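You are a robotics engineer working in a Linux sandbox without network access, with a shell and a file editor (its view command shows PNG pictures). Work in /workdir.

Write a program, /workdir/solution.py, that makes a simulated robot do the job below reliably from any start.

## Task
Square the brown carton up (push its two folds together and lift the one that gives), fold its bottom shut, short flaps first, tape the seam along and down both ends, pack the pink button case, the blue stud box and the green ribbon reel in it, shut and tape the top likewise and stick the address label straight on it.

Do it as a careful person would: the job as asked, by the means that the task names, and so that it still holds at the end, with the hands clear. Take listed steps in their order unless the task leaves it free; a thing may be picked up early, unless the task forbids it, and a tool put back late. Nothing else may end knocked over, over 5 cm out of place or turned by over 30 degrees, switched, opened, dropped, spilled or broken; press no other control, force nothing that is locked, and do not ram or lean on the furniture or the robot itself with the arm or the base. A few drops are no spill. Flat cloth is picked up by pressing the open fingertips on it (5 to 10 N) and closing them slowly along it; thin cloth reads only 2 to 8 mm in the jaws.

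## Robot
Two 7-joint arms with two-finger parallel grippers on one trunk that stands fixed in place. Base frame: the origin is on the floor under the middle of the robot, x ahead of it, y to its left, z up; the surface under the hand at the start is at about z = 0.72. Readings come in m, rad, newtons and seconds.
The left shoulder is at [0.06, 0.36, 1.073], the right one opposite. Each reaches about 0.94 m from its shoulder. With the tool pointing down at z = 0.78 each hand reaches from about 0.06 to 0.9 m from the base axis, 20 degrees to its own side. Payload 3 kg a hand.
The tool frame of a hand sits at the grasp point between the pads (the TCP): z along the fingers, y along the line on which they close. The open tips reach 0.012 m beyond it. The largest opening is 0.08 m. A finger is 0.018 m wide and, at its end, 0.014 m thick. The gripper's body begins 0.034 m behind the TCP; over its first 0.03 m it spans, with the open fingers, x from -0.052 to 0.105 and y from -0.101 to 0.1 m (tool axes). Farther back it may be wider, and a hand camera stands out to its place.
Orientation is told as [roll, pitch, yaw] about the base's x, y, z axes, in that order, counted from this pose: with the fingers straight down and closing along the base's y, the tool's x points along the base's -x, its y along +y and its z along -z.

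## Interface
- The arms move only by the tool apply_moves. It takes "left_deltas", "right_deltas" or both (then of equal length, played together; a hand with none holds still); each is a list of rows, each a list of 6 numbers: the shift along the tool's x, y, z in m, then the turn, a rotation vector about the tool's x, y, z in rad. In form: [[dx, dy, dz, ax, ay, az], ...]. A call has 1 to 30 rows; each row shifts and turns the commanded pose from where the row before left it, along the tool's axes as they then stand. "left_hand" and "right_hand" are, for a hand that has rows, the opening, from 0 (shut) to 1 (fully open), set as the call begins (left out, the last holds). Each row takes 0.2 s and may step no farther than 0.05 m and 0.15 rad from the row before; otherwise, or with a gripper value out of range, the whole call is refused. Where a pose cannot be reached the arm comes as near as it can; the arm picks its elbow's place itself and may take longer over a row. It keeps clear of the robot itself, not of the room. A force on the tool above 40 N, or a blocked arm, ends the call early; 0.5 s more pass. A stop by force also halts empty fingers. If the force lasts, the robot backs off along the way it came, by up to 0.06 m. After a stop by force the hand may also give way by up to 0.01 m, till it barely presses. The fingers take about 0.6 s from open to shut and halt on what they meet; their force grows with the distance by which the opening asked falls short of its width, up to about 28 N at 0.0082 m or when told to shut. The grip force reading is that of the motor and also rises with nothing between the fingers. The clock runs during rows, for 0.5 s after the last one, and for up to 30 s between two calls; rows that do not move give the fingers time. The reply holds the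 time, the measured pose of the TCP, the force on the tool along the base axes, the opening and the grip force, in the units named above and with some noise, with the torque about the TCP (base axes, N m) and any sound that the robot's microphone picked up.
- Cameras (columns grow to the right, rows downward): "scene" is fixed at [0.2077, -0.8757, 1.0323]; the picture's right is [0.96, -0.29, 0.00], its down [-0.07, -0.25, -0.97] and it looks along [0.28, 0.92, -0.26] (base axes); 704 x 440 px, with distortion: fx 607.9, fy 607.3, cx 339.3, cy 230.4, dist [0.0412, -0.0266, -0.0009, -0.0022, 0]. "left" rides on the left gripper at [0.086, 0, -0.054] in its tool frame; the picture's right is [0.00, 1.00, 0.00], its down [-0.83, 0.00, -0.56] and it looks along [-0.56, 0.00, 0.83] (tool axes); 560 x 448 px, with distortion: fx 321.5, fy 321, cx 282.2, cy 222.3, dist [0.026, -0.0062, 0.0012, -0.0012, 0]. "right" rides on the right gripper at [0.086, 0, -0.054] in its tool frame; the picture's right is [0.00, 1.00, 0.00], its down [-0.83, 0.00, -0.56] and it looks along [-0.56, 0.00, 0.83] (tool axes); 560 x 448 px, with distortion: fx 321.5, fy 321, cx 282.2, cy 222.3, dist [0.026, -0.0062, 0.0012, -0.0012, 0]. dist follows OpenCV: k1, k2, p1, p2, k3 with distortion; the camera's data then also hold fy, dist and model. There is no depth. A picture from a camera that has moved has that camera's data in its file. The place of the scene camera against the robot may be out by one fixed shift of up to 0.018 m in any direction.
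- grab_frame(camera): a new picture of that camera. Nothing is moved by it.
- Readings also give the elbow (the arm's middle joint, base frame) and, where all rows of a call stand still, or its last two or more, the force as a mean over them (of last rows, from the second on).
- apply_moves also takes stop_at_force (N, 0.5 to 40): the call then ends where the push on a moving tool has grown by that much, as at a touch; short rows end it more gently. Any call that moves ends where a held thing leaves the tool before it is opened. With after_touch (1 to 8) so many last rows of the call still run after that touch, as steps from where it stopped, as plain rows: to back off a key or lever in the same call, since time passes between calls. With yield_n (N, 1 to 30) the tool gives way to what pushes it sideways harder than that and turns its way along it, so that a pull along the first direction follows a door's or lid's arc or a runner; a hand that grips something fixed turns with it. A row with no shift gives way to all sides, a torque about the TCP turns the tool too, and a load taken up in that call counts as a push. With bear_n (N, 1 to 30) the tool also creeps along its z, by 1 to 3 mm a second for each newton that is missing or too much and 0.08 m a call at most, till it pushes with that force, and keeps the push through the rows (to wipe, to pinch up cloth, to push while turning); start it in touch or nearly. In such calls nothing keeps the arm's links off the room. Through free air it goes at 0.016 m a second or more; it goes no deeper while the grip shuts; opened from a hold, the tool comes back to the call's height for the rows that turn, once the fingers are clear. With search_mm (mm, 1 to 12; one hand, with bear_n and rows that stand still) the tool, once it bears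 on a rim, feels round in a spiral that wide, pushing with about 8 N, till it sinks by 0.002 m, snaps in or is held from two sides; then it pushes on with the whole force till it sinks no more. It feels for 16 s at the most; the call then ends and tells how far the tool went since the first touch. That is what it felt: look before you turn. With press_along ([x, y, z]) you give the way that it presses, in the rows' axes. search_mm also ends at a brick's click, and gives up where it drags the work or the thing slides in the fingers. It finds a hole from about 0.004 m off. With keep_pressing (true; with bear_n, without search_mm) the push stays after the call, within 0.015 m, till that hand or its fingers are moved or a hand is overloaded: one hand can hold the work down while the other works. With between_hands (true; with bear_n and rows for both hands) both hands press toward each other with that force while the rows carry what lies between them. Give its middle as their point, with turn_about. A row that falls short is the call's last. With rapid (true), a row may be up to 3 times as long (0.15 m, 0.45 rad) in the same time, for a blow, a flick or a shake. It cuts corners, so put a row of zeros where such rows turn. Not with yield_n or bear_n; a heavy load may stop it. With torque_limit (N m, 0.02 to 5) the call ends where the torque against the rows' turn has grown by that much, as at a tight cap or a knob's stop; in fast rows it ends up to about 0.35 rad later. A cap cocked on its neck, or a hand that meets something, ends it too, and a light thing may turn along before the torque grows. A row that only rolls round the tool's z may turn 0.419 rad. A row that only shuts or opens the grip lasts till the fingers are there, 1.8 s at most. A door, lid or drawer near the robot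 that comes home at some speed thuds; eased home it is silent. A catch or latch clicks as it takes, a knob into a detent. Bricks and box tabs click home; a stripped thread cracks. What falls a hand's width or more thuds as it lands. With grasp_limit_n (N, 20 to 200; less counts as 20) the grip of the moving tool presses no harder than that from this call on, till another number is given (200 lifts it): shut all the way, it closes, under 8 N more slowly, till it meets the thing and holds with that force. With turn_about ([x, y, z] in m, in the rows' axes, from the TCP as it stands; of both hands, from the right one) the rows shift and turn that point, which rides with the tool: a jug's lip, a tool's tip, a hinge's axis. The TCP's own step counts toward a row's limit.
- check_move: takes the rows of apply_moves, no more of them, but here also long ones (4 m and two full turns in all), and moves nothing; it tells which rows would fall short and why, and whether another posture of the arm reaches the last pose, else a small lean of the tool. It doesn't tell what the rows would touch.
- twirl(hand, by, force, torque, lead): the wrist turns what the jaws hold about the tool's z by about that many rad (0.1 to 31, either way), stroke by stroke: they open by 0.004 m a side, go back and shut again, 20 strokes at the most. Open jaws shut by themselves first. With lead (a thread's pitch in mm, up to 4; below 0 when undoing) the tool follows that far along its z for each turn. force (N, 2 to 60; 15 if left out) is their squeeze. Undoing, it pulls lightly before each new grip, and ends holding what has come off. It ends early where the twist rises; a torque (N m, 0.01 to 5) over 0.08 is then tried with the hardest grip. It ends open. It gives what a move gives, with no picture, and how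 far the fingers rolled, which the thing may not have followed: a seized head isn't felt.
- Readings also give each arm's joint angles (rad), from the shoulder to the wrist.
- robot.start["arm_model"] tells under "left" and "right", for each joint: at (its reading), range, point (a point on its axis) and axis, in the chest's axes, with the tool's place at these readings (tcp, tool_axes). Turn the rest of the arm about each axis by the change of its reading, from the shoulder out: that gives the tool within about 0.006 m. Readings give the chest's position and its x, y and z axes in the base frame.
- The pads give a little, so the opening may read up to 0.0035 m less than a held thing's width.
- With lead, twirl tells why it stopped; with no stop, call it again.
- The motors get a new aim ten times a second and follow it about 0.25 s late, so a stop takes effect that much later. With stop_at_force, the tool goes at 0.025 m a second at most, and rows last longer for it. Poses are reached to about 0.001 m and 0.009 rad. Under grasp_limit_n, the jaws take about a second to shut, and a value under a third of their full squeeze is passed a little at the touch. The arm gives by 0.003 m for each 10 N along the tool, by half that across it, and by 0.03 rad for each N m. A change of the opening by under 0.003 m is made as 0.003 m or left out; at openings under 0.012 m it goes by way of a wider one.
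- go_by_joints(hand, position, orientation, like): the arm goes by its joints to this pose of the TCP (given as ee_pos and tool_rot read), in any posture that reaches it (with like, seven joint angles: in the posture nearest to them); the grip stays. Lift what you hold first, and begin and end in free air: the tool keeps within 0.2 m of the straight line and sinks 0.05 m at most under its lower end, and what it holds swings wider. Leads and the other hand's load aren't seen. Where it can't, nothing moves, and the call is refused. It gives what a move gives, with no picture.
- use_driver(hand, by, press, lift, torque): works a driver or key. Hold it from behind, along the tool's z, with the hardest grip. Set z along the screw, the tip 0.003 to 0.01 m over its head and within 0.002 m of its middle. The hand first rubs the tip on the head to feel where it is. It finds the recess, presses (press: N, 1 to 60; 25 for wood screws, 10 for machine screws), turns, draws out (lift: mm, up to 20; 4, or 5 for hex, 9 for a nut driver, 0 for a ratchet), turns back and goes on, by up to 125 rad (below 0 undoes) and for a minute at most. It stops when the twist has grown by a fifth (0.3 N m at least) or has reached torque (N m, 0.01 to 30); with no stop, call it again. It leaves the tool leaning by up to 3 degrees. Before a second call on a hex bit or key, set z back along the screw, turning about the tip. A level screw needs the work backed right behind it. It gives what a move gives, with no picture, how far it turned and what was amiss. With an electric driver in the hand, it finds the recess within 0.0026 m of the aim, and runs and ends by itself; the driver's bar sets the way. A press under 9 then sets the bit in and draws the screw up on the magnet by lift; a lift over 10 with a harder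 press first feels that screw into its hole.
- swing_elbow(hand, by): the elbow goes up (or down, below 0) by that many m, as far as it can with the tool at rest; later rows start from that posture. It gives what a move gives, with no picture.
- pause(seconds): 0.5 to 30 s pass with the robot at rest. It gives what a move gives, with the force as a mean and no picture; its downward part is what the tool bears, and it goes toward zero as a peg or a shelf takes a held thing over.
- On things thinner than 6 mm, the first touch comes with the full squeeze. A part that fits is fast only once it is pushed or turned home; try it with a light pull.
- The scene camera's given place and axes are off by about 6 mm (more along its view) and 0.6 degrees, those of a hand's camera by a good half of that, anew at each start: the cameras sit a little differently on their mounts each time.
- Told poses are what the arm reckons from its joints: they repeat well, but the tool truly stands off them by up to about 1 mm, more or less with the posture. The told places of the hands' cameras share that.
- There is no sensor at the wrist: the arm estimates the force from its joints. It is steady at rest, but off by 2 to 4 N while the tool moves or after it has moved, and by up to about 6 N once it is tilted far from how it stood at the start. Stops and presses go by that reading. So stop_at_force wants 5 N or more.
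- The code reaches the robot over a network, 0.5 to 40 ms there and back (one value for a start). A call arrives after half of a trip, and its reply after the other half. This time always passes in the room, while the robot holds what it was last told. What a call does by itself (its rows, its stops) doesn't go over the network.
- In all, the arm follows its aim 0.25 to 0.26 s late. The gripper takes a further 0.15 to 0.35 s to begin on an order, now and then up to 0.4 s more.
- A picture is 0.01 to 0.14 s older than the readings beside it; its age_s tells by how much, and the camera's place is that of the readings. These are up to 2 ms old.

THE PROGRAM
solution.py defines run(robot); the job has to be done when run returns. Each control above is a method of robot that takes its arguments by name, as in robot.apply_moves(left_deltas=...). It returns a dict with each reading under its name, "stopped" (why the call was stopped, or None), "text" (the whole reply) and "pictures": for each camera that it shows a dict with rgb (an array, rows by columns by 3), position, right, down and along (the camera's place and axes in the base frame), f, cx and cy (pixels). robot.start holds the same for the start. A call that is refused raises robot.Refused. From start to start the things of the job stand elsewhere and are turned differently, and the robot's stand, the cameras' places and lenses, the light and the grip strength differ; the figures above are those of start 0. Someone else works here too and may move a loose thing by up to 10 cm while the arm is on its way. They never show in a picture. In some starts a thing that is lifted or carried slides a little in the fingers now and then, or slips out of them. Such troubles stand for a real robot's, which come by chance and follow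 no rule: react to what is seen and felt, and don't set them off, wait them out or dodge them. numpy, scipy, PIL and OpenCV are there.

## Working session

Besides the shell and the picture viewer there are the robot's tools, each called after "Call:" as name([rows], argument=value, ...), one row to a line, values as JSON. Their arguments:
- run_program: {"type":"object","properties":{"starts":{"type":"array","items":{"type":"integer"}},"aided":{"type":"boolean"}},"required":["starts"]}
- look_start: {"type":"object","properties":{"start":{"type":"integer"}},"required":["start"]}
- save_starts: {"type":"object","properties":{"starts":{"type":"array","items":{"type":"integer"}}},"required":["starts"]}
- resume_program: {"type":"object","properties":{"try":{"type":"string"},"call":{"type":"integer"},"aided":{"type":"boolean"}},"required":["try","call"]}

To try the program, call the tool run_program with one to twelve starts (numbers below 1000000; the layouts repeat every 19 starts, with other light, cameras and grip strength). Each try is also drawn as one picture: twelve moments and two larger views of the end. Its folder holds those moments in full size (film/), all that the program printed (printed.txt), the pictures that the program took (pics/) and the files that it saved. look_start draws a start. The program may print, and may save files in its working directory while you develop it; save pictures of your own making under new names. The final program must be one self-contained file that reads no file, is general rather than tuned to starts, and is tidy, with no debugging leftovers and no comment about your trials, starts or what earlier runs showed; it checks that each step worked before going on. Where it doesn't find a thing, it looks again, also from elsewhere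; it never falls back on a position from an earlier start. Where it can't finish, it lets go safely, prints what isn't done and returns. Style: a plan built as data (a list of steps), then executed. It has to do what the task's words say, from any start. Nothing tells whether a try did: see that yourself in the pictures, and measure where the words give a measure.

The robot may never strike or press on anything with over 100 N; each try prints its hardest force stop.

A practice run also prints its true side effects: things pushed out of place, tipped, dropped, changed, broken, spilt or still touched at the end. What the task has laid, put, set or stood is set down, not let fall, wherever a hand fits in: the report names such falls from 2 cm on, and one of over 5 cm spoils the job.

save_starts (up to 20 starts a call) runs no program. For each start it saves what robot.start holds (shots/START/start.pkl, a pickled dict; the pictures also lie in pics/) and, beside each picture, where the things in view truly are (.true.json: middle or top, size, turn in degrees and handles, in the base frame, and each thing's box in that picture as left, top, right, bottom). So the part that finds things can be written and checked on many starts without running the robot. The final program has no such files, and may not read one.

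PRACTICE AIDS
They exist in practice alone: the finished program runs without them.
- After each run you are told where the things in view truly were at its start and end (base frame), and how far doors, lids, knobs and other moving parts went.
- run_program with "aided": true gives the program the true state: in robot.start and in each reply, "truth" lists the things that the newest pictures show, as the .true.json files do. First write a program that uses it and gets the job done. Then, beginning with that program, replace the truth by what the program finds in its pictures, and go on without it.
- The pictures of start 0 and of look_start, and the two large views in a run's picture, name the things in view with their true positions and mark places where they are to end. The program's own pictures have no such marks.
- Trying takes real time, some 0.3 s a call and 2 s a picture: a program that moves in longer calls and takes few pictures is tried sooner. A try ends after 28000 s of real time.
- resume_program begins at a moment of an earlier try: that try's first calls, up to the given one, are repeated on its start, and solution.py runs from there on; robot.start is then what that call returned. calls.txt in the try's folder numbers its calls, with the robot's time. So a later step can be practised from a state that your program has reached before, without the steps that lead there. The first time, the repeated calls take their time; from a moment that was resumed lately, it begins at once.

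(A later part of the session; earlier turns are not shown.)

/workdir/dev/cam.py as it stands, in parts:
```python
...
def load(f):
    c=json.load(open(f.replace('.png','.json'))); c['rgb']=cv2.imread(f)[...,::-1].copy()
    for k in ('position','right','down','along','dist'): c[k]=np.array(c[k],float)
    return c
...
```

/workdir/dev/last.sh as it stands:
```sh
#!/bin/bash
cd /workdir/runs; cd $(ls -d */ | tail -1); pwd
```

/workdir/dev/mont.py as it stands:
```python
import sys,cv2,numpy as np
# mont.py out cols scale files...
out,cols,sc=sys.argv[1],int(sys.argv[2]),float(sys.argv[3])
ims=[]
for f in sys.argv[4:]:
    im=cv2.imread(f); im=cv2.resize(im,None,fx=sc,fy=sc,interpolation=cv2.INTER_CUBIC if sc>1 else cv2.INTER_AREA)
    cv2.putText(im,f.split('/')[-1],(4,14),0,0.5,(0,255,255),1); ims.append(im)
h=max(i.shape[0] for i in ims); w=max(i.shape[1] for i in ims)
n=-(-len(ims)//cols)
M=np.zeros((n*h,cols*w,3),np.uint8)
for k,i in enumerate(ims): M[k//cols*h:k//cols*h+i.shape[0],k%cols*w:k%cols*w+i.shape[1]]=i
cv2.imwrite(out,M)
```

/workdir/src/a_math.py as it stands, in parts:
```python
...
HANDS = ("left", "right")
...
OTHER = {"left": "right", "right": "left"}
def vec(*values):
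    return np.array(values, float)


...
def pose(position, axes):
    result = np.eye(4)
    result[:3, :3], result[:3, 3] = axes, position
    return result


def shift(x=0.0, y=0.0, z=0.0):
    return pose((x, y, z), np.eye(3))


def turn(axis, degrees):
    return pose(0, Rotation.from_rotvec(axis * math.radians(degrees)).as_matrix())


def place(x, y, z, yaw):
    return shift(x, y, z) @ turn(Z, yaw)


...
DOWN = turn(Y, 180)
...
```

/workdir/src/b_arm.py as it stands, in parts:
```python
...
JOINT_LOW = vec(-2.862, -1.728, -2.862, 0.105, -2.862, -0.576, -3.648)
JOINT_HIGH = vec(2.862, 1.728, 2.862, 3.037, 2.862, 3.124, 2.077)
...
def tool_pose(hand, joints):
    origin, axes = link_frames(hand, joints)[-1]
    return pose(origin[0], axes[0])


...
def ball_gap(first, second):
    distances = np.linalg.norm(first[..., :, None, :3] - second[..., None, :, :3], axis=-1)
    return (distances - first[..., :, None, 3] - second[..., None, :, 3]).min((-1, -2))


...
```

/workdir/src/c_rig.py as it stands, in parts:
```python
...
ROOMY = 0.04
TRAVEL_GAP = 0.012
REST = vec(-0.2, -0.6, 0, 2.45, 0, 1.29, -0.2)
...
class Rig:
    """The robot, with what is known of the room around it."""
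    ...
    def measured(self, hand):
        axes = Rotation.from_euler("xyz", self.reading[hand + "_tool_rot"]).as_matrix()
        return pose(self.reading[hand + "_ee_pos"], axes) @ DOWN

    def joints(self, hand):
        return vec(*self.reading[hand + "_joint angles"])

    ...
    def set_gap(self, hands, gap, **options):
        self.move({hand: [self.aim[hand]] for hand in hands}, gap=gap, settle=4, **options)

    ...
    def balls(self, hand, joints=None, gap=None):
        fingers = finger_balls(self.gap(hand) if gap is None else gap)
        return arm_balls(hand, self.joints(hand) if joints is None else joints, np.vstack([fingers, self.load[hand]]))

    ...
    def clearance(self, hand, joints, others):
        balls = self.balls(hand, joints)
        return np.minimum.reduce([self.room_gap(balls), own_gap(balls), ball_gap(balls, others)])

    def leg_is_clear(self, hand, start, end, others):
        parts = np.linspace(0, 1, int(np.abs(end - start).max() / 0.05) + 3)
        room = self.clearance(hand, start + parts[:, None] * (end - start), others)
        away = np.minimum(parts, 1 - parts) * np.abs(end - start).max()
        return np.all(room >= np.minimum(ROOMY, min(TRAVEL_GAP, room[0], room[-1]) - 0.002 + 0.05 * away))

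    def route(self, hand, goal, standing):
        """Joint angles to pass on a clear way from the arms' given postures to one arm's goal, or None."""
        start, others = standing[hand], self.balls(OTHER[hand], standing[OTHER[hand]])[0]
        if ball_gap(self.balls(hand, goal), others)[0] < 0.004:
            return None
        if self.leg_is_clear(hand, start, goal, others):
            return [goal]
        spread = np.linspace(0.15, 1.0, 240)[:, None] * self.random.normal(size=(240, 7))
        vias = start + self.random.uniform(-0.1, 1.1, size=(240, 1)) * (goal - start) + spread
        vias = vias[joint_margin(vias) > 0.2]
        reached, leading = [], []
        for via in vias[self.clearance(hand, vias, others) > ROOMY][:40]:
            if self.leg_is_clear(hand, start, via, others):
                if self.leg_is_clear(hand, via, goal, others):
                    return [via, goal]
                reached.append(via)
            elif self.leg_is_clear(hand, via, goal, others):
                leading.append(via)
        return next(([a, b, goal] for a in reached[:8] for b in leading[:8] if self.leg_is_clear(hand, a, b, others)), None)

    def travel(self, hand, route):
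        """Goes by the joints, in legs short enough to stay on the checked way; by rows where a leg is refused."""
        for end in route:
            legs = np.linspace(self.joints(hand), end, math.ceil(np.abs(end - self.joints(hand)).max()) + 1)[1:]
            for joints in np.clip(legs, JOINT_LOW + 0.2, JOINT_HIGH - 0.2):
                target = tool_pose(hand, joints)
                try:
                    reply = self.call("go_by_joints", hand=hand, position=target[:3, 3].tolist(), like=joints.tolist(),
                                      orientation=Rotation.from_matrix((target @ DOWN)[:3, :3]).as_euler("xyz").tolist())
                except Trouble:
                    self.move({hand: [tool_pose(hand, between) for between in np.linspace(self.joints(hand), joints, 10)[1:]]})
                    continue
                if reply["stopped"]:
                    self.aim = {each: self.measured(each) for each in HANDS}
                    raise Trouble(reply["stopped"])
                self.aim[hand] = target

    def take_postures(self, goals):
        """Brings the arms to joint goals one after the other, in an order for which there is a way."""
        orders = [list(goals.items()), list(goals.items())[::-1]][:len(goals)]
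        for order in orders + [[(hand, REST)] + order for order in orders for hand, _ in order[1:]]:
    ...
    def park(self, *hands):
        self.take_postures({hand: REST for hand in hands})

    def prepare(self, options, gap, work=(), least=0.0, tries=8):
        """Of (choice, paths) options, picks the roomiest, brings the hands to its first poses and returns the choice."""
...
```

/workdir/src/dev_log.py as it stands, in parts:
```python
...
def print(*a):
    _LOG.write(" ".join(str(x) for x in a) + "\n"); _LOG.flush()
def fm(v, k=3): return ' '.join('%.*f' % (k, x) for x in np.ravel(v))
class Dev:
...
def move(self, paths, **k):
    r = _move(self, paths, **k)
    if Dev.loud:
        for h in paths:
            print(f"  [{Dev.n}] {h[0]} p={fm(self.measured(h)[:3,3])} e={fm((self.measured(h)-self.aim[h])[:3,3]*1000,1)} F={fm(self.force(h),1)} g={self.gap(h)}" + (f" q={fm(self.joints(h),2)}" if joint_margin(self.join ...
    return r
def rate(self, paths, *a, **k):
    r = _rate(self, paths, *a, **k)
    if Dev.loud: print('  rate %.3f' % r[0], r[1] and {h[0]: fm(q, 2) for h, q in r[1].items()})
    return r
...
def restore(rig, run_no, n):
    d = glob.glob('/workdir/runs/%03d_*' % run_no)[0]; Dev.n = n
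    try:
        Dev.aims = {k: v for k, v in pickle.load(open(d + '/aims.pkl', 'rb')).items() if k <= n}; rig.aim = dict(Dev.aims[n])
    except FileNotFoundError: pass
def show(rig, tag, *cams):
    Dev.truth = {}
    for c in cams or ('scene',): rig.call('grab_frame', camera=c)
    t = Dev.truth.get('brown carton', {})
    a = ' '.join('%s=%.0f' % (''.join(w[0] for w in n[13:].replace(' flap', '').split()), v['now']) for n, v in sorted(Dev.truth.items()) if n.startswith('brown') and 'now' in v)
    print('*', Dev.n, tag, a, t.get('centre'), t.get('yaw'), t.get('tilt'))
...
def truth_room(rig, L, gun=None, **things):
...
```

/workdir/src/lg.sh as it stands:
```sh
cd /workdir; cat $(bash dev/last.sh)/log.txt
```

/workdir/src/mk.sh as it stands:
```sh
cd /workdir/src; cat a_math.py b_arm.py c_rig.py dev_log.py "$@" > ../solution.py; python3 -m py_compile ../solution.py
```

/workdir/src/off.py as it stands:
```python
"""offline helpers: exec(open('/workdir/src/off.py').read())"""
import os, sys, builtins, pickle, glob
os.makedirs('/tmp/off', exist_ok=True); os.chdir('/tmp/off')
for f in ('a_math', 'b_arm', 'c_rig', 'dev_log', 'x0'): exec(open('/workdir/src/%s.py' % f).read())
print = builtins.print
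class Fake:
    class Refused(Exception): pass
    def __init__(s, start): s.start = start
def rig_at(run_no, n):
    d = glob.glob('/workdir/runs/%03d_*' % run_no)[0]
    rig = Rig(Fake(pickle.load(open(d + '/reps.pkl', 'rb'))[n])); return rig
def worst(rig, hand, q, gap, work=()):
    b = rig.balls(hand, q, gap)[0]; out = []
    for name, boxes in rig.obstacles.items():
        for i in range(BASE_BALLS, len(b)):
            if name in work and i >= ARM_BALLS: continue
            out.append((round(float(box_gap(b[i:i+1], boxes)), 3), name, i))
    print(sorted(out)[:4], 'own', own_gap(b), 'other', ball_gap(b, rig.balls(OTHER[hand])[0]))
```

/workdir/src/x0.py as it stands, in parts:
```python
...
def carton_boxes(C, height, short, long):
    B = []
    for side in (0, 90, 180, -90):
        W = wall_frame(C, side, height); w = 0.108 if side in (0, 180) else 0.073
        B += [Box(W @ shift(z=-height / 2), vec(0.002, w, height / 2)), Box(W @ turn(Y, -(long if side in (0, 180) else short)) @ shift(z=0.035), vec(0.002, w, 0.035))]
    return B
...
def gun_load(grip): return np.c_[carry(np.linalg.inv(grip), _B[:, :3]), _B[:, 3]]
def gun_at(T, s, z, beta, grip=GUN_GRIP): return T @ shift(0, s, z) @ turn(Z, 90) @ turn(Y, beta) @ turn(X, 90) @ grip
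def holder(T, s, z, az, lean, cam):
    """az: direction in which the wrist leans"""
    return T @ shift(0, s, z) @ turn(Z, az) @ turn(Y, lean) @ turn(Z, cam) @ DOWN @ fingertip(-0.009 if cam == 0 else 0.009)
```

```bash
cd /workdir; ls runs/002_start6/pics runs/003_start6/pics runs/004_start8/pics runs/005_start8/pics| tr '\n' ' '; ls /tmp/*.png 2>/dev/null | head -40
```

```text
runs/002_start6/pics: 000_left.json 000_left.png 000_right.json 000_right.png 000_scene.json 000_scene.png  runs/003_start6/pics: 000_left.json 000_left.png 000_right.json 000_right.png 000_scene.json 000_scene.png 003_right.json 003_right.png 005_right.json 005_right.png 008_right.json 008_right.png 010_right.json 010_right.png 013_right.json 013_right.png 015_right.json 015_right.png 019_right.json 019_right.png 021_left.json 021_left.png 023_left.json 023_left.png 024_scene.json 024_scene.png  runs/004_start8/pics: 000_left.json 000_left.png 000_right.json 000_right.png 000_scene.json 000_scene.png 002_left.json 002_left.png 003_right.json 003_right.png 006_scene.json 006_scene.png 007_left.json 007_left.png 008_right.json 008_right.png 010_scene.json 010_scene.png 012_scene.json 012_scene.png 014_scene.json 014_scene.png 016_scene.json 016_scene.png 018_scene.json 018_scene.png 020_scene.json 020_scene.png 022_scene.json 022_scene.png 024_scene.json 024_scene.png 026_scene.json 026_scene.png 028_scene.json 028_scene.png 030_scene.json 030_scene.png 031_left.json 031_left.png 032_right.json 032_right.png 034_scene.json 034_scene.png 037_scene.json 037_scene.png  runs/005_start8/pics: 023_right.json 023_right.png 025_right.json 025_right.png 027_right.json 027_right.png 030_right.json 030_right.png 032_right.json 032_right.png 034_right.json 034_right.png 036_right.json 036_right.png 039_right.json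 039_right.png 041_right.json 041_right.png 043_right.json 043_right.png 045_right.json 045_right.png 046_left.json 046_left.png 047_scene.json 047_scene.png 049_right.json 049_right.png 052_right.json 052_right.png /tmp/a.png
/tmp/b.png
/tmp/m.png
/tmp/o.png
/tmp/sc0.png
/tmp/sc1.png
/tmp/sc2.png
```

```bash
cd /workdir; python3 dev/mont.py /tmp/m.png 3 1 runs/003_start6/pics/003_right.png runs/003_start6/pics/005_right.png runs/003_start6/pics/008_right.png runs/003_start6/pics/010_right.png runs/003_start6/pics/013_right.png runs/003_start6/pics/015_right.png runs/003_start6/pics/019_right.png runs/003_start6/pics/021_left.png runs/003_start6/pics/023_left.png
```

```text
(no output)
```

View /tmp/m.png

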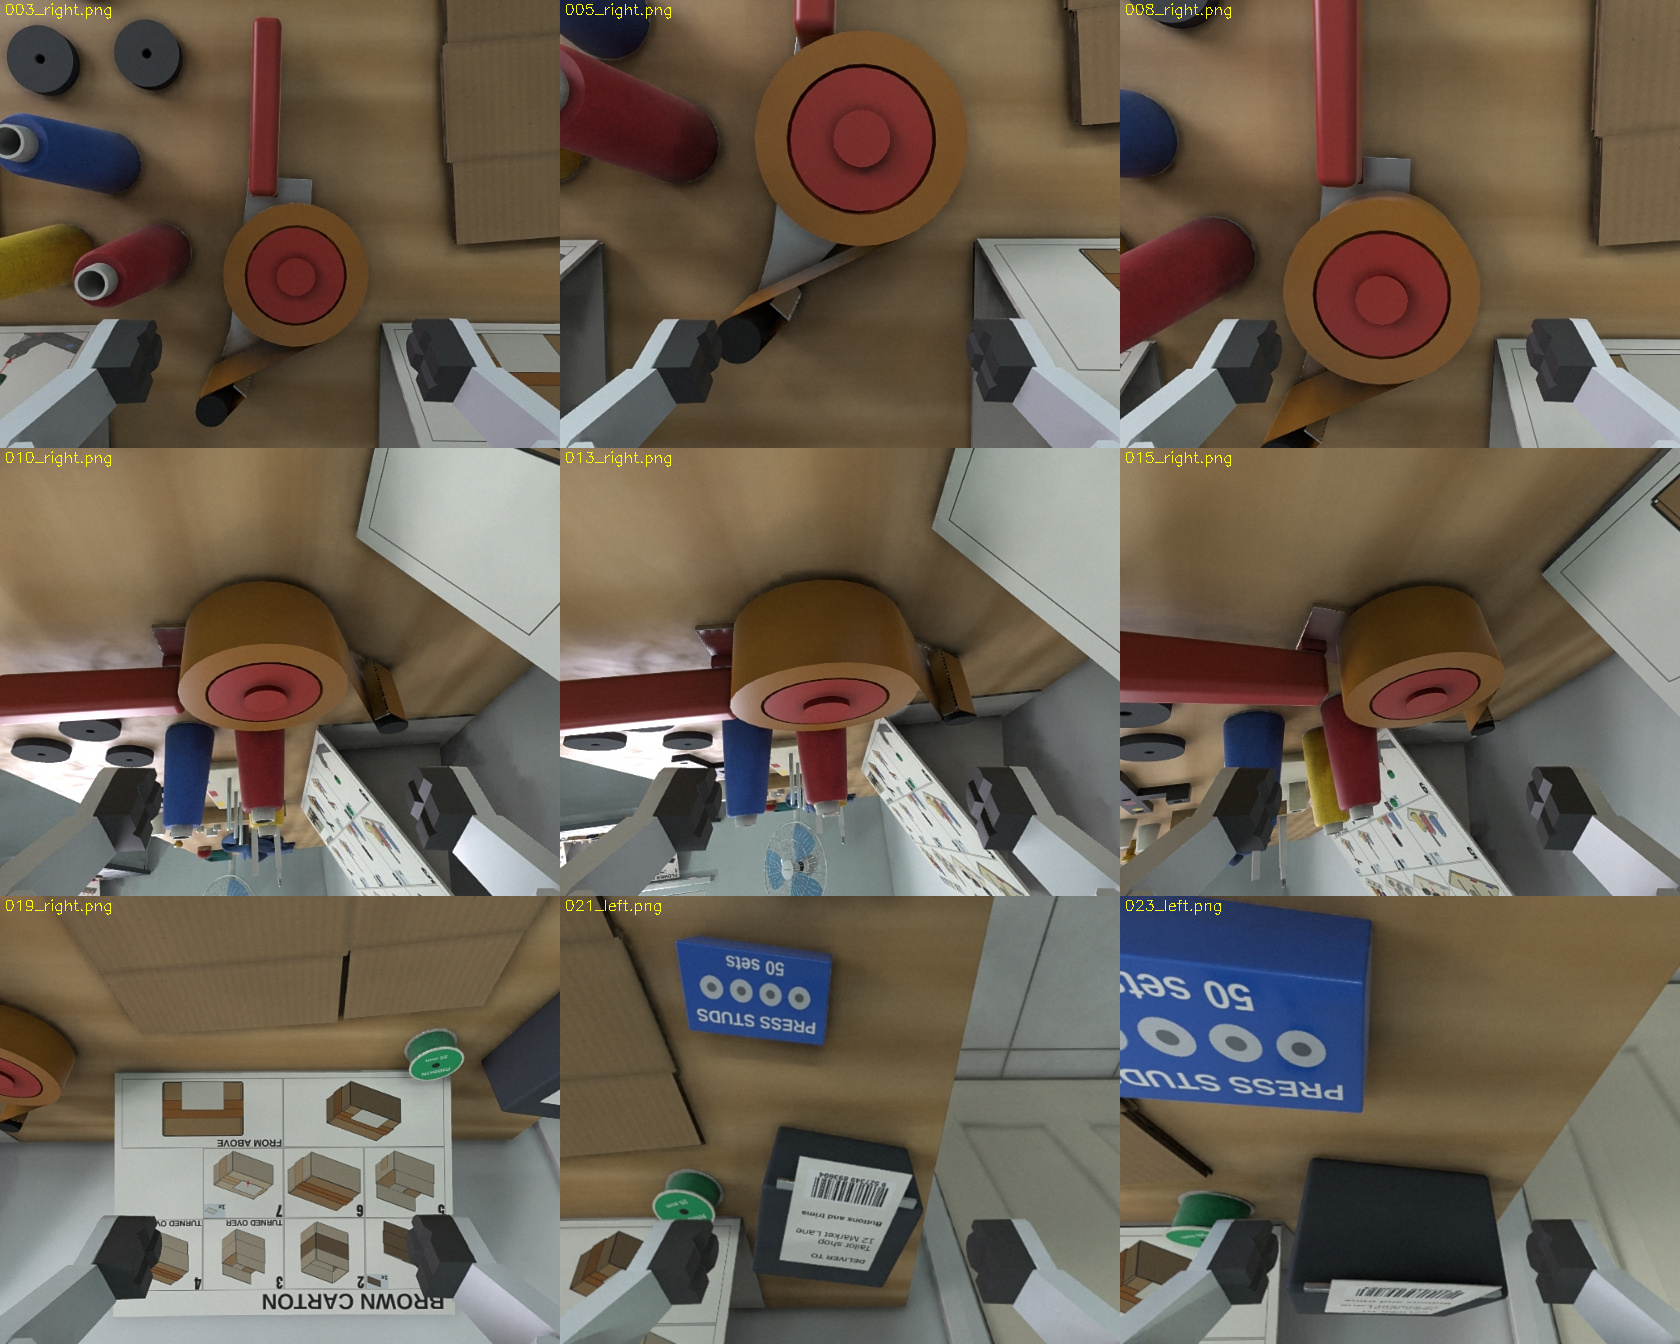

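```bash
cd /workdir/src; cat > x11.py <<'EOF'
B25 = shift(-0.182, 0.033, 0.004) @ turn(Y, -25) @ turn(Z, 180) @ DOWN
@guarded
def run(rig):
    restore(rig, 63, 423); Dev.loud = True
    G = truth_room(rig, (0.743, -0.11), (0.468, -0.401, 3), feeder=(0.578, 0.195, -110))
    C = place(0.436, -0.1115, 0.72, 1.3); T = C @ shift(z=0.1008)
    rig.obstacles['carton'] = carton_boxes(C, 0.099, 90, 48); grip = B25
    rig.park('left')
    path = [shift(z=0.2) @ G @ grip, G @ grip]
    rig.prepare([(0, {'right': path})], 0.05, ('gun',)); show(rig, 'gun', 'right')
    rig.move({'right': [shift(z=0.02) @ path[1]]}, gap=0.05); rig.move({'right': path[1:]}, step=0.008, settle=1); rig.set_gap(['right'], 0.0); show(rig, 'gripped', 'right', 'scene')
    rig.move({'right': path[:1]}, step=0.02); del rig.obstacles['gun']; rig.load['right'] = gun_load(grip); show(rig, 'lifted', 'right', 'scene'); print(Dev.truth.get('red tape gun'))
    R = [gun_at(T, *p, grip) for p in ((.16, 0.04, 97), (.14, -.05, 97), (.1175, -.05, 97), (.1175, 0, 97), (.115, .0064, 95), (.1085, .009, 92), (.09, .008, 92))]
    opts = []
    for hs in ((-0.02, 225, 30, 180), (-0.07, 135, 48, 0), (-0.04, 225, 40, 180), (-0.05, 135, 40, 0)):
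        H = lambda z, hs=hs: holder(T, hs[0], z, *hs[1:])
        paths = {'right': R[:1] + R, 'left': [shift(-0.05, 0, 0.05) @ H(0.07), H(0.07)] + [H(0)] * (len(R) - 1) + [shift(-0.06, 0, 0.06) @ H(0)]}
        opts.append((H, paths)); print(hs, rig.rate(paths, 0.08, ('carton',))[0])
    H = rig.prepare(opts, 0.08, ('carton',))
    show(rig, 'ready', 'left', 'right', 'scene')
    rig.move({'left': [H(0.07), H(0.01)]}, gap=0.08, step=0.015); rig.move({'left': [H(-0.005)]}, step=0.005, settle=1); show(rig, 'held', 'left', 'scene')
    rig.move({'right': R[1:2]}, step=0.02); rig.move({'right': R[2:3]}, step=0.004, settle=2); show(rig, 'wall', 'right', 'scene')
    rig.move({'right': R[3:4]}, step=0.004, settle=1); show(rig, 'up', 'right')
    rig.move({'right': R[4:]}, step=0.004, settle=1); show(rig, 'top', 'left', 'right', 'scene')
EOF
bash mk.sh x0.py x11.py
```

```text
(no output)
```

Call:
resume_program(try="063_start8", call=423, aided=true)

```text
start 8: the program ran to its end; ended at 804 s after 0 calls; force stops 0; side effects: none; picture: runs/068_start8/film.png
truly, at the start (base frame, m): brown carton middle [0.363, -0.041, 0.722], turned -88.0 degrees; pink button case middle [0.306, 0.15, 0.735], turned 86.0 degrees; brown carton inside top [0.321, -0.042, 0.793], turned -88.0 degrees; blue stud box middle [0.434, 0.137, 0.736], turned -11.0 degrees; green ribbon reel middle [0.577, -0.101, 0.734], turned -7.0 degrees; address label middle [0.553, 0.198, 0.795], turned -106.0 degrees; label feeder middle [0.578, 0.191, 0.757], turned -106.0 degrees; brown carton back top flap middle [0.452, -0.177, 0.731], turned to 0.0 degrees (shut 90.0, open 0.0); leaflet middle [0.743, -0.11, 0.853], turned -90.0 degrees; brown carton back wall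 middle [0.368, -0.181, 0.731], turned to 178.0 degrees (shut 90.0, open 0.0); brown carton front top flap middle [0.447, -0.038, 0.722], turned to 0.0 degrees (shut 90.0, open 0.0); brown carton left top flap middle [0.441, -0.003, 0.728], turned to 0.0 degrees (shut 90.0, open 0.0); red tape gun middle [0.467, -0.401, 0.749], turned 3.0 degrees; brown carton left wall middle [0.362, -0.006, 0.728], turned to 2.0 degrees (shut 90.0, open 0.0); brown carton back bottom flap middle [0.285, -0.184, 0.731], turned to 0.0 degrees (shut 90.0, open 0.0); brown carton front bottom flap middle [0.279, -0.044, 0.722], turned to 0.0 degrees (shut 90.0, open 0.0)
truly, at the end (base frame, m): brown carton middle [0.508, -0.109, 0.77], turned -89.0 degrees; pink button case middle [0.437, -0.051, 0.742], turned 180.0 degrees; brown carton inside top [0.436, -0.111, 0.728], turned -89.0 degrees; blue stud box middle [0.421, -0.165, 0.743], turned -179.0 degrees; green ribbon reel middle [0.464, -0.11, 0.737], turned -146.0 degrees; address label middle [0.553, 0.206, 0.795], turned -110.0 degrees; brown carton front top flap middle [0.481, -0.11, 0.842], turned to 48.0 degrees (shut 90.0, open 0.0); brown carton back top flap middle [0.39, -0.114, 0.842], turned to 47.7 degrees (shut 90.0, open 0.0); brown carton right top flap middle [0.437, -0.183, 0.816], turned to 87.2 degrees (shut 90.0, open 0.0); brown carton left top flap middle [0.434, -0.041, 0.816], turned to 87.2 degrees (shut 90.0, open 0.0); brown carton back wall middle [0.364, -0.114, 0.77], turned to 90.8 degrees (shut 90.0, open 0.0); brown carton right wall middle [0.438, -0.219, 0.77], turned to 89.2 degrees (shut 90.0, open 0.0); brown carton left wall middle [0.433, -0.005, 0.77], turned to 89.2 degrees (shut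 90.0, open 0.0); brown carton front bottom flap middle [0.472, -0.11, 0.722], turned to 90.0 degrees (shut 90.0, open 0.0); brown carton back bottom flap middle [0.4, -0.114, 0.722], turned to 90.0 degrees (shut 90.0, open 0.0); brown carton left bottom flap middle [0.434, -0.041, 0.725], turned to 89.7 degrees (shut 90.0, open 0.0)
truly, parts that move: brown carton back top flap turns from 90 (shut) to 0 (open) degrees: 0 at the start, 0 to 47.7 on the way, 47.7 at the end; brown carton back wall turns from 90 (shut) to 0 (open) degrees: 178 at the start, 90.8 to 178 on the way, 90.8 at the end; brown carton front top flap turns from 90 (shut) to 0 (open) degrees: 0 at the start, 0 to 48 on the way, 48 at the end; brown carton left top flap turns from 90 (shut) to 0 (open) degrees: 0 at the start, 0 to 87.2 on the way, 87.2 at the end; brown carton left wall turns from 90 (shut) to 0 (open) degrees: 2 at the start, 2 to 89.2 on the way, 89.2 at the end; brown carton back bottom flap turns from 90 (shut) to 0 (open) degrees: 0 at the start, 0 to 90 on the way, 90 at the end; brown carton front bottom flap turns from 90 (shut) to 0 (open) degrees: 0 at the start, 0 to 90 on the way, 90 at the end; brown carton right top flap turns from 90 (shut) to 0 (open) degrees: 87.2 at the start, 87.2 to 87.2 on the way, 87.2 at the end
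```

```bash
bash /workdir/src/lg.sh
```

```text
TROUBLE 423 the arms find no way to their places
```

```bash
cd /workdir/src; cat > /tmp/t.py <<'EOF'
exec(open('/workdir/src/off.py').read())
rig = rig_at(63, 423)
G = truth_room(rig, (0.743, -0.11), (0.468, -0.401, 3), feeder=(0.578, 0.195, -110))
C = place(0.436, -0.1115, 0.72, 1.3)
rig.obstacles['carton'] = carton_boxes(C, 0.099, 90, 48)
for h in HANDS:
    print(h, fm(rig.joints(h), 2), rig.measured(h)[:3, 3]); worst(rig, h, rig.joints(h), 0.048)
st = {h: rig.joints(h) for h in HANDS}
import time
for h in HANDS:
    for k in range(4):
        t = time.time(); print(h, rig.route(h, REST, st), time.time() - t)
EOF
python3 /tmp/t.py
```

```text
left -0.74 -0.78 1.88 2.36 0.18 0.30 1.18 [ 0.367  -0.1142  0.921 ]
[(0.06, 'carton', 56), (0.06, 'carton', 58), (0.079, 'carton', 57), (0.079, 'carton', 59)] own 0.13370407481087326 other 0.023783260933832893
right -1.82 -0.78 2.06 1.81 0.73 1.76 -0.08 [ 0.4943 -0.1115  0.9205]
[(0.053, 'carton', 56), (0.053, 'carton', 58), (0.072, 'carton', 57), (0.072, 'carton', 59)] own 0.14253555401301632 other 0.023783260933832893
left None 0.6304225921630859
left [array([-0.5799, -1.1261,  1.4492,  2.6431,  0.1299,  1.0789,  1.0008]), array([-0.5129, -0.857 ,  0.9944,  2.8171,  0.1139,  0.6572,  0.5553]), array([-0.2 , -0.6 ,  0.  ,  2.45,  0.  ,  1.29, -0.2 ])] 0.47272276878356934
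left [array([-0.8011, -0.4791,  1.413 ,  2.7837,  0.2936,  0.4822,  0.6166]), array([-0.2 , -0.6 ,  0.  ,  2.45,  0.  ,  1.29, -0.2 ])] 0.2827174663543701
left None 0.6510615348815918
right [array([-1.0377, -0.6812,  1.0956,  2.0654,  0.3177,  1.4601,  0.0919]), array([-0.2 , -0.6 ,  0.  ,  2.45,  0.  ,  1.29, -0.2 ])] 0.05677652359008789
right [array([-0.9774, -0.6229,  1.0771,  1.9923,  0.0784,  1.3577, -0.1299]), array([-0.2 , -0.6 ,  0.  ,  2.45,  0.  ,  1.29, -0.2 ])] 0.06844067573547363
right [array([-0.1454, -0.3764,  0.1555,  2.6152, -0.1892,  1.3327,  0.0514]), array([-0.2 , -0.6 ,  0.  ,  2.45,  0.  ,  1.29, -0.2 ])] 0.07899713516235352
right [array([-0.3548, -0.4919, -0.2427,  2.4929,  0.0301,  1.1829, -0.4195]), array([-0.2 , -0.6 ,  0.  ,  2.45,  0.  ,  1.29, -0.2 ])] 0.05588817596435547
```

```bash
cd /workdir/src; python3 - <<'EOF'
s = open('c_rig.py').read()
a = s.index("    def leg_is_clear"); b = s.index("    def travel")
new = '''    def route(self, hand, goal, standing):
        """Joint angles to pass on a clear way to one arm's goal, or None: two random trees are grown till they meet."""
        start, others = standing[hand], self.balls(OTHER[hand], standing[OTHER[hand]])[0]
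        ends = np.array([start, goal])
        end_room = self.clearance(hand, ends, others)
        if ball_gap(self.balls(hand, goal), others)[0] < TRAVEL_GAP:
            return None

        def advance(first, last):
            """The farthest clear point on a straight leg; near a tight end the way may be as tight as that end."""
            leg = np.linspace(first, last, int(np.abs(last - first).max() / 0.04) + 2)
            away = np.abs(leg[:, None] - ends).max(-1)
            needed = np.minimum(TRAVEL_GAP, (end_room - 0.002 + 0.04 * away).min(1))
            blocked = np.flatnonzero(self.clearance(hand, leg, others) < needed)
            return leg[max(blocked[0] - 2, 0)] if len(blocked) else last

        def reaches(first, last):
            return advance(first, last) is last

        def grow(tree, target):
            branch = min(tree, key=lambda nodes: np.linalg.norm((nodes[-1] - target) * JOINT_WEIGHTS))
            tree.append(branch + [advance(branch[-1], target)])
            return tree[-1]

        if reaches(start, goal):
            return [goal]
        trees = [[start]], [[goal]]
        for attempt in range(400):
            around = (start, goal, REST, (start + goal) / 2)[self.random.integers(4)]
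            sample = around + self.random.normal(size=7) * self.random.uniform(0.15, 0.8)
            own = grow(trees[attempt % 2], np.clip(sample, JOINT_LOW + 0.25, JOINT_HIGH - 0.25))
            other = grow(trees[1 - attempt % 2], own[-1])
            if other[-1] is own[-1]:
                way = own + other[-2::-1] if attempt % 2 == 0 else other + own[-2::-1]
                short = [0]
                while short[-1] < len(way) - 1:
                    short.append(next((k for k in range(len(way) - 1, short[-1] + 1, -1) if reaches(way[short[-1]], way[k])),
                                      short[-1] + 1))
                return [way[k] for k in short[1:]]
        return None

'''
s = s[:a] + new + s[b:]
s = s.replace("TRAVEL_GAP = 0.012", "TRAVEL_GAP = 0.028\nJOINT_WEIGHTS = vec(1, 1, 0.8, 0.8, 0.5, 0.4, 0.2)")
open('c_rig.py', 'w').write(s)
EOF
python3 /tmp/t.py | cut -c1-400
```

```text
left -0.74 -0.78 1.88 2.36 0.18 0.30 1.18 [ 0.367  -0.1142  0.921 ]
[(0.06, 'carton', 56), (0.06, 'carton', 58), (0.079, 'carton', 57), (0.079, 'carton', 59)] own 0.13370407481087326 other 0.023783260933832893
right -1.82 -0.78 2.06 1.81 0.73 1.76 -0.08 [ 0.4943 -0.1115  0.9205]
[(0.053, 'carton', 56), (0.053, 'carton', 58), (0.072, 'carton', 57), (0.072, 'carton', 59)] own 0.14253555401301632 other 0.023783260933832893
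left [array([-0.5756, -0.3586,  1.8267,  2.787 , -0.0837,  0.4454,  1.5358]), array([-0.2 , -0.6 ,  0.  ,  2.45,  0.  ,  1.29, -0.2 ])] 0.16003918647766113
left [array([ 0.4016, -0.5938,  1.8139,  2.787 ,  0.5734,  0.5358,  0.9681]), array([ 1.4921, -0.8151, -0.8096,  2.5839, -0.0257,  1.9969, -0.811 ]), array([-0.2 , -0.6 ,  0.  ,  2.45,  0.  ,  1.29, -0.2 ])] 1.1458892822265625
left [array([-0.7583, -0.7818,  1.8387,  2.3735,  0.198 ,  0.3156,  1.1928]), array([-0.8793, -0.6951,  1.5952,  2.7429,  0.242 ,  0.7112,  0.7436]), array([-0.2 , -0.6 ,  0.  ,  2.45,  0.  ,  1.29, -0.2 ])] 0.3456254005432129
left [array([-0.3573, -0.8603,  2.0048,  2.4298,  0.3058,  0.2224,  1.3581]), array([ 0.6977, -0.019 ,  0.9746,  2.787 ,  0.2768,  0.3514, -0.5477]), array([-0.2261, -0.002 , -0.0615,  2.6458,  0.1816,  1.4215,  0.1271]), array([-0.2 , -0.6 ,  0.  ,  2.45,  0.  ,  1.29, -0.2 ])] 0.9453322887420654
right [array([-1.0151, -0.4275,  0.4885,  2.787 ,  0.1445,  0.691 , -0.2425]), array([-0.2 , -0.6 ,  0.  ,  2.45,  0.  ,  1.29, -0.2 ])] 0.05617976188659668
right [array([-1.6354, -0.6948,  1.8943,  2.0022,  0.7008,  1.6863,  0.0169]), array([-0.2 , -0.6 ,  0.  ,  2.45,  0.  ,  1.29, -0.2 ])] 0.04064607620239258
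right [array([-0.7578, -0.6181, -0.6321,  1.9784, -0.0481,  1.8464,  0.8785]), array([-0.2 , -0.6 ,  0.  ,  2.45,  0.  ,  1.29, -0.2 ])] 0.12810349464416504
right [array([-1.7577, -0.7315,  1.243 ,  2.4623,  0.8845,  2.1753, -1.736 ]), array([-0.2 , -0.6 ,  0.  ,  2.45,  0.  ,  1.29, -0.2 ])] 0.09505248069763184
```

```bash
cd /workdir/src; cat > /tmp/t.py <<'EOF'
exec(open('/workdir/src/off.py').read())
rig = rig_at(63, 423)
G = truth_room(rig, (0.743, -0.11), (0.468, -0.401, 3), feeder=(0.578, 0.195, -110))
C = place(0.436, -0.1115, 0.72, 1.3); T = C @ shift(z=0.1008)
rig.obstacles['carton'] = carton_boxes(C, 0.099, 90, 48)
grip = shift(-0.182, 0.033, 0.004) @ turn(Y, -25) @ turn(Z, 180) @ DOWN
del rig.obstacles['gun']; rig.load['right'] = gun_load(grip)
R = [gun_at(T, *p, grip) for p in ((.16, 0.04, 97), (.14, -.05, 97), (.1175, -.05, 97), (.1175, 0, 97), (.115, .0064, 95), (.1085, .009, 92), (.09, .008, 92))]
for hs in ((-0.02, 225, 30, 180), (-0.07, 135, 48, 0), (-0.04, 225, 40, 180), (-0.05, 135, 40, 0)):
  for pre in ((-0.05, 0, 0.05), (-0.1, 0, 0.03), (-0.1, -0.05, 0.03), (-0.1, 0.05, 0.03)):
    H = lambda z, hs=hs: holder(T, hs[0], z, *hs[1:])
    paths = {'right': R[:1] + R, 'left': [shift(*pre) @ H(0.07), H(0.07)] + [H(0)] * (len(R) - 1) + [shift(*pre) @ H(0.07)]}
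    r, q = rig.rate(paths, 0.08, ('carton',))
    print(hs, pre, '%.3f' % r, q and '%.3f' % ball_gap(rig.balls('left', q['left'], 0.08), rig.balls('right', q['right'], 0.02))[0], q and [fm(v, 2) for v in q.values()])
EOF
python3 /tmp/t.py | cut -c1-400
```

```text
(-0.02, 225, 30, 180) (-0.05, 0, 0.05) -0.047 -0.040 ['0.05 1.25 1.28 1.07 -0.13 2.06 -1.79', '-0.97 -0.83 1.90 1.91 0.30 1.07 1.65']
(-0.02, 225, 30, 180) (-0.1, 0, 0.03) -0.030 -0.017 ['0.26 0.96 0.72 1.07 0.28 2.08 -2.06', '-0.82 -0.91 1.85 1.99 0.42 1.08 1.65']
(-0.02, 225, 30, 180) (-0.1, -0.05, 0.03) -0.037 -0.037 ['0.26 0.96 0.72 1.07 0.28 2.08 -2.06', '-0.91 -1.02 1.87 1.78 0.49 1.19 1.65']
(-0.02, 225, 30, 180) (-0.1, 0.05, 0.03) -0.028 -0.001 ['0.26 0.96 0.72 1.07 0.28 2.08 -2.06', '-0.72 -0.81 1.78 2.17 0.36 0.98 1.65']
(-0.07, 135, 48, 0) (-0.05, 0, 0.05) 0.025 0.028 ['0.10 1.14 1.12 1.08 0.01 2.05 -1.88', '-1.08 -0.62 2.24 2.01 2.20 -0.01 1.61']
(-0.07, 135, 48, 0) (-0.1, 0, 0.03) 0.025 0.029 ['0.05 1.25 1.28 1.07 -0.13 2.06 -1.79', '-0.87 -0.72 2.12 2.08 2.28 0.03 1.70']
(-0.07, 135, 48, 0) (-0.1, -0.05, 0.03) 0.025 0.027 ['0.13 1.09 1.02 1.08 0.07 2.05 -1.93', '-1.11 -0.70 2.38 1.89 2.16 -0.12 1.74']
(-0.07, 135, 48, 0) (-0.1, 0.05, 0.03) 0.023 0.072 ['0.05 1.25 1.28 1.07 -0.13 2.06 -1.79', '-0.73 -0.70 1.97 2.23 2.41 0.11 1.56']
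(-0.04, 225, 40, 180) (-0.05, 0, 0.05) -0.022 -0.022 ['0.26 0.96 0.72 1.07 0.28 2.08 -2.06', '-0.95 -1.05 1.85 1.77 0.34 1.19 1.65']
(-0.04, 225, 40, 180) (-0.1, 0, 0.03) -0.026 -0.026 ['0.26 0.96 0.72 1.07 0.28 2.08 -2.06', '-0.82 -1.14 1.80 1.84 0.45 1.23 1.65']
(-0.04, 225, 40, 180) (-0.1, -0.05, 0.03) -0.049 -0.049 ['0.26 0.96 0.72 1.07 0.28 2.08 -2.06', '-0.94 -1.18 1.84 1.61 0.46 1.33 1.70']
(-0.04, 225, 40, 180) (-0.1, 0.05, 0.03) -0.016 0.014 ['0.26 0.96 0.72 1.07 0.28 2.08 -2.06', '-0.72 -1.05 1.78 2.04 0.39 1.11 1.65']
(-0.05, 135, 40, 0) (-0.05, 0, 0.05) 0.015 0.026 ['0.05 1.25 1.28 1.07 -0.13 2.06 -1.79', '1.37 0.41 -0.18 1.91 2.26 -0.29 1.25']
(-0.05, 135, 40, 0) (-0.1, 0, 0.03) 0.016 0.034 ['0.05 1.25 1.28 1.07 -0.13 2.06 -1.79', '1.78 0.43 -0.49 2.06 2.09 -0.22 1.61']
(-0.05, 135, 40, 0) (-0.1, -0.05, 0.03) 0.016 0.020 ['0.10 1.14 1.12 1.08 0.01 2.05 -1.88', '1.58 0.54 -0.31 1.77 2.44 -0.33 1.21']
(-0.05, 135, 40, 0) (-0.1, 0.05, 0.03) 0.010 0.078 ['0.05 1.25 1.28 1.07 -0.13 2.06 -1.79', '2.06 0.39 -0.83 2.19 2.37 -0.11 1.34']
```

```bash
cd /workdir/src; python3 - <<'EOF'
s = open('x11.py').read()
s = s.replace("((-0.02, 225, 30, 180), (-0.07, 135, 48, 0), (-0.04, 225, 40, 180), (-0.05, 135, 40, 0))", "((-0.07, 135, 48, 0),)")
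s = s.replace("[shift(-0.05, 0, 0.05) @ H(0.07), H(0.07)]", "[shift(-0.1, 0.05, 0.03) @ H(0.07), H(0.07)]")
open('x11.py', 'w').write(s)
EOF
bash mk.sh x0.py x11.py
```

```text
(no output)
```

Call:
resume_program(try="063_start8", call=423, aided=true)

```text
start 8: the program ran to its end; ended at 810 s after 3 calls; force stops 0; side effects: none; picture: runs/069_start8/film.png
truly, at the start (base frame, m): brown carton middle [0.363, -0.041, 0.722], turned -88.0 degrees; pink button case middle [0.306, 0.15, 0.735], turned 86.0 degrees; brown carton inside top [0.321, -0.042, 0.793], turned -88.0 degrees; blue stud box middle [0.434, 0.137, 0.736], turned -11.0 degrees; green ribbon reel middle [0.577, -0.101, 0.734], turned -7.0 degrees; address label middle [0.553, 0.198, 0.795], turned -106.0 degrees; label feeder middle [0.578, 0.191, 0.757], turned -106.0 degrees; brown carton back top flap middle [0.452, -0.177, 0.731], turned to 0.0 degrees (shut 90.0, open 0.0); leaflet middle [0.743, -0.11, 0.853], turned -90.0 degrees; brown carton back wall middle [0.368, -0.181, 0.731], turned to 178.0 degrees (shut 90.0, open 0.0); brown carton front top flap middle [0.447, -0.038, 0.722], turned to 0.0 degrees (shut 90.0, open 0.0); brown carton left top flap middle [0.441, -0.003, 0.728], turned to 0.0 degrees (shut 90.0, open 0.0); red tape gun middle [0.467, -0.401, 0.749], turned 3.0 degrees; brown carton left wall middle [0.362, -0.006, 0.728], turned to 2.0 degrees (shut 90.0, open 0.0); brown carton back bottom flap middle [0.285, -0.184, 0.731], turned to 0.0 degrees (shut 90.0, open 0.0); brown carton front bottom flap middle [0.279, -0.044, 0.722], turned to 0.0 degrees (shut 90.0, open 0.0)
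truly, at the end (base frame, m): brown carton middle [0.508, -0.109, 0.77], turned -89.0 degrees; pink button case middle [0.437, -0.051, 0.742], turned 180.0 degrees; brown carton inside top [0.436, -0.111, 0.728], turned -89.0 degrees; blue stud box middle [0.421, -0.165, 0.743], turned -179.0 degrees; green ribbon reel middle [0.464, -0.11, 0.737], turned -146.0 degrees; address label middle [0.553, 0.206, 0.795], turned -110.0 degrees; brown carton front top flap middle [0.481, -0.11, 0.842], turned to 48.0 degrees (shut 90.0, open 0.0); brown carton back top flap middle [0.39, -0.114, 0.842], turned to 47.7 degrees (shut 90.0, open 0.0); brown carton right top flap middle [0.437, -0.183, 0.816], turned to 87.2 degrees (shut 90.0, open 0.0); brown carton left top flap middle [0.434, -0.041, 0.816], turned to 87.2 degrees (shut 90.0, open 0.0); brown carton right wall middle [0.438, -0.219, 0.77], turned to 89.2 degrees (shut 90.0, open 0.0); brown carton left wall middle [0.433, -0.005, 0.77], turned to 89.2 degrees (shut 90.0, open 0.0); brown carton back wall middle [0.364, -0.114, 0.77], turned to 90.8 degrees (shut 90.0, open 0.0); brown carton front bottom flap middle [0.472, -0.11, 0.722], turned to 90.0 degrees (shut 90.0, open 0.0); brown carton left bottom flap middle [0.434, -0.041, 0.725], turned to 89.7 degrees (shut 90.0, open 0.0); brown carton back bottom flap middle [0.4, -0.114, 0.722], turned to 90.0 degrees (shut 90.0, open 0.0)
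truly, parts that move: brown carton back top flap turns from 90 (shut) to 0 (open) degrees: 0 at the start, 0 to 47.7 on the way, 47.7 at the end; brown carton back wall turns from 90 (shut) to 0 (open) degrees: 178 at the start, 90.8 to 178 on the way, 90.8 at the end; brown carton front top flap turns from 90 (shut) to 0 (open) degrees: 0 at the start, 0 to 48 on the way, 48 at the end; brown carton left top flap turns from 90 (shut) to 0 (open) degrees: 0 at the start, 0 to 87.2 on the way, 87.2 at the end; brown carton left wall turns from 90 (shut) to 0 (open) degrees: 2 at the start, 2 to 89.2 on the way, 89.2 at the end; brown carton back bottom flap turns from 90 (shut) to 0 (open) degrees: 0 at the start, 0 to 90 on the way, 90 at the end; brown carton front bottom flap turns from 90 (shut) to 0 (open) degrees: 0 at the start, 0 to 90 on the way, 90 at the end; brown carton right top flap turns from 90 (shut) to 0 (open) degrees: 87.2 at the start, 87.2 to 87.2 on the way, 87.2 at the end
```

```bash
bash /workdir/src/lg.sh
```

```text
  travel 426 left 2 off 0.01 t=810
  rate -1.000 None
TROUBLE 426 there is no room for the hands
```

```bash
cd /workdir; cat > /tmp/t.py <<'EOF'
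exec(open('/workdir/src/off.py').read())
import json
for k in range(0, 19, 2):
    s = pickle.load(open(f'/workdir/shots/{k}/start.pkl', 'rb'))
    if k == 0: print(s.keys(), {kk: (v if kk != 'rgb' else v.shape) for kk, v in s['pictures']['left'].items()})
    rig = Rig(Fake(s)); p = s['pictures']['left']
    M = np.linalg.inv(rig.measured('left')) @ pose(p['position'], np.array([p['right'], p['down'], p['along']]).T)
    print(k, s['chest position'], s['chest axes'][0], [fm(rig.measured(h)[:3, 3], 2) for h in HANDS], fm((tool_pose('left', rig.joints('left')) - rig.measured('left'))[:3, 3] * 1000, 1), fm(M[:3, 3]), fm(M[:3, 2]), p['f'], p['rgb'].shape)
EOF
python3 /tmp/t.py | cut -c1-900; python3 -c "import cv2; print(cv2.__version__, cv2.SIFT_create)"
```

```text
dict_keys(['stopped', 'text', 't', 'left_ee_pos', 'left_tool_rot', 'left_wrist_force', 'left_wrist_torque', 'left_finger_gap', 'left_gripper_force', 'left_joint angles', 'left_elbow', 'right_ee_pos', 'right_tool_rot', 'right_wrist_force', 'right_wrist_torque', 'right_finger_gap', 'right_gripper_force', 'right_joint angles', 'right_elbow', 'chest position', 'chest axes', 'pictures', 'arm_model']) {'position': array([0.5162, 0.1698, 1.0346]), 'right': array([ 0.0014,  1.    , -0.0001]), 'down': array([ 0.8275, -0.0011,  0.5615]), 'along': array([ 0.5615, -0.0009, -0.8275]), 'f': 321.5, 'cx': 282.2, 'cy': 222.3, 'fy': 321.0, 'dist': array([ 0.026 , -0.0062,  0.0012, -0.0012,  0.    ]), 'model': 'radial', 'age_s': 0.031, 'rgb': (448, 560, 3)}
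0 [0.0001, -0.0, 1.0729] [1.0, 0.0004, 0.0] ['0.60 0.17 0.98', '0.44 -0.28 0.98'] 0.3 -0.0 -0.3 0.087 0.000 -0.053 -0.561 -0.001 0.828 321.5 (448, 560, 3)
2 [-0.0001, -0.0, 1.0731] [1.0, 0.0004, 0.0] ['0.68 0.17 1.01', '0.58 -0.37 1.05'] -0.2 0.0 -0.3 0.087 0.000 -0.053 -0.562 -0.002 0.827 321.5 (448, 560, 3)
4 [-0.0, -0.0, 1.0731] [1.0, 0.0004, 0.0] ['0.52 0.27 1.01', '0.55 -0.21 0.97'] -0.2 0.3 -0.3 0.087 0.001 -0.053 -0.561 0.001 0.828 321.5 (448, 560, 3)
6 [0.0, -0.0003, 1.0731] [1.0, 0.0004, 0.0] ['0.48 0.23 1.06', '0.64 -0.24 1.02'] -0.0 -0.5 -0.1 0.087 -0.000 -0.053 -0.561 -0.000 0.828 321.5 (448, 560, 3)
8 [0.0, -0.0, 1.0727] [1.0, 0.0004, 0.0] ['0.62 0.32 1.00', '0.52 -0.16 1.02'] 0.4 0.2 0.5 0.087 -0.000 -0.053 -0.562 0.002 0.827 321.5 (448, 560, 3)
10 [-0.0001, -0.0, 1.0729] [1.0, 0.0004, 0.0] ['0.55 0.13 1.03', '0.42 -0.37 1.01'] 0.0 0.1 0.6 0.087 -0.000 -0.054 -0.562 -0.001 0.827 321.5 (448, 560, 3)
12 [0.0001, 0.0001, 1.073] [1.0, 0.0, 0.0] ['0.54 0.14 1.05', '0.50 -0.40 0.99'] -0.0 0.0 -0.4 0.086 -0.000 -0.053 -0.562 0.001 0.827 321.5 (448, 560, 3)
14 [-0.0, -0.0, 1.0731] [1.0, 0.0004, 0.0] ['0.60 0.20 0.99', '0.47 -0.30 0.97'] -0.0 -0.1 -0.3 0.086 0.000 -0.053 -0.563 0.001 0.827 321.5 (448, 560, 3)
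16 [0.0, 0.0001, 1.0731] [1.0, 0.0004, 0.0] ['0.48 0.23 0.99', '0.62 -0.26 1.01'] 0.1 -0.6 -0.0 0.086 -0.000 -0.053 -0.564 0.001 0.826 321.5 (448, 560, 3)
18 [-0.0, -0.0001, 1.073] [1.0, 0.0004, 0.0] ['0.48 0.08 1.00', '0.56 -0.38 0.98'] 0.4 0.1 -0.6 0.086 0.000 -0.054 -0.560 -0.001 0.828 321.5 (448, 560, 3)
4.12.0 <built-in function SIFT_create>
```

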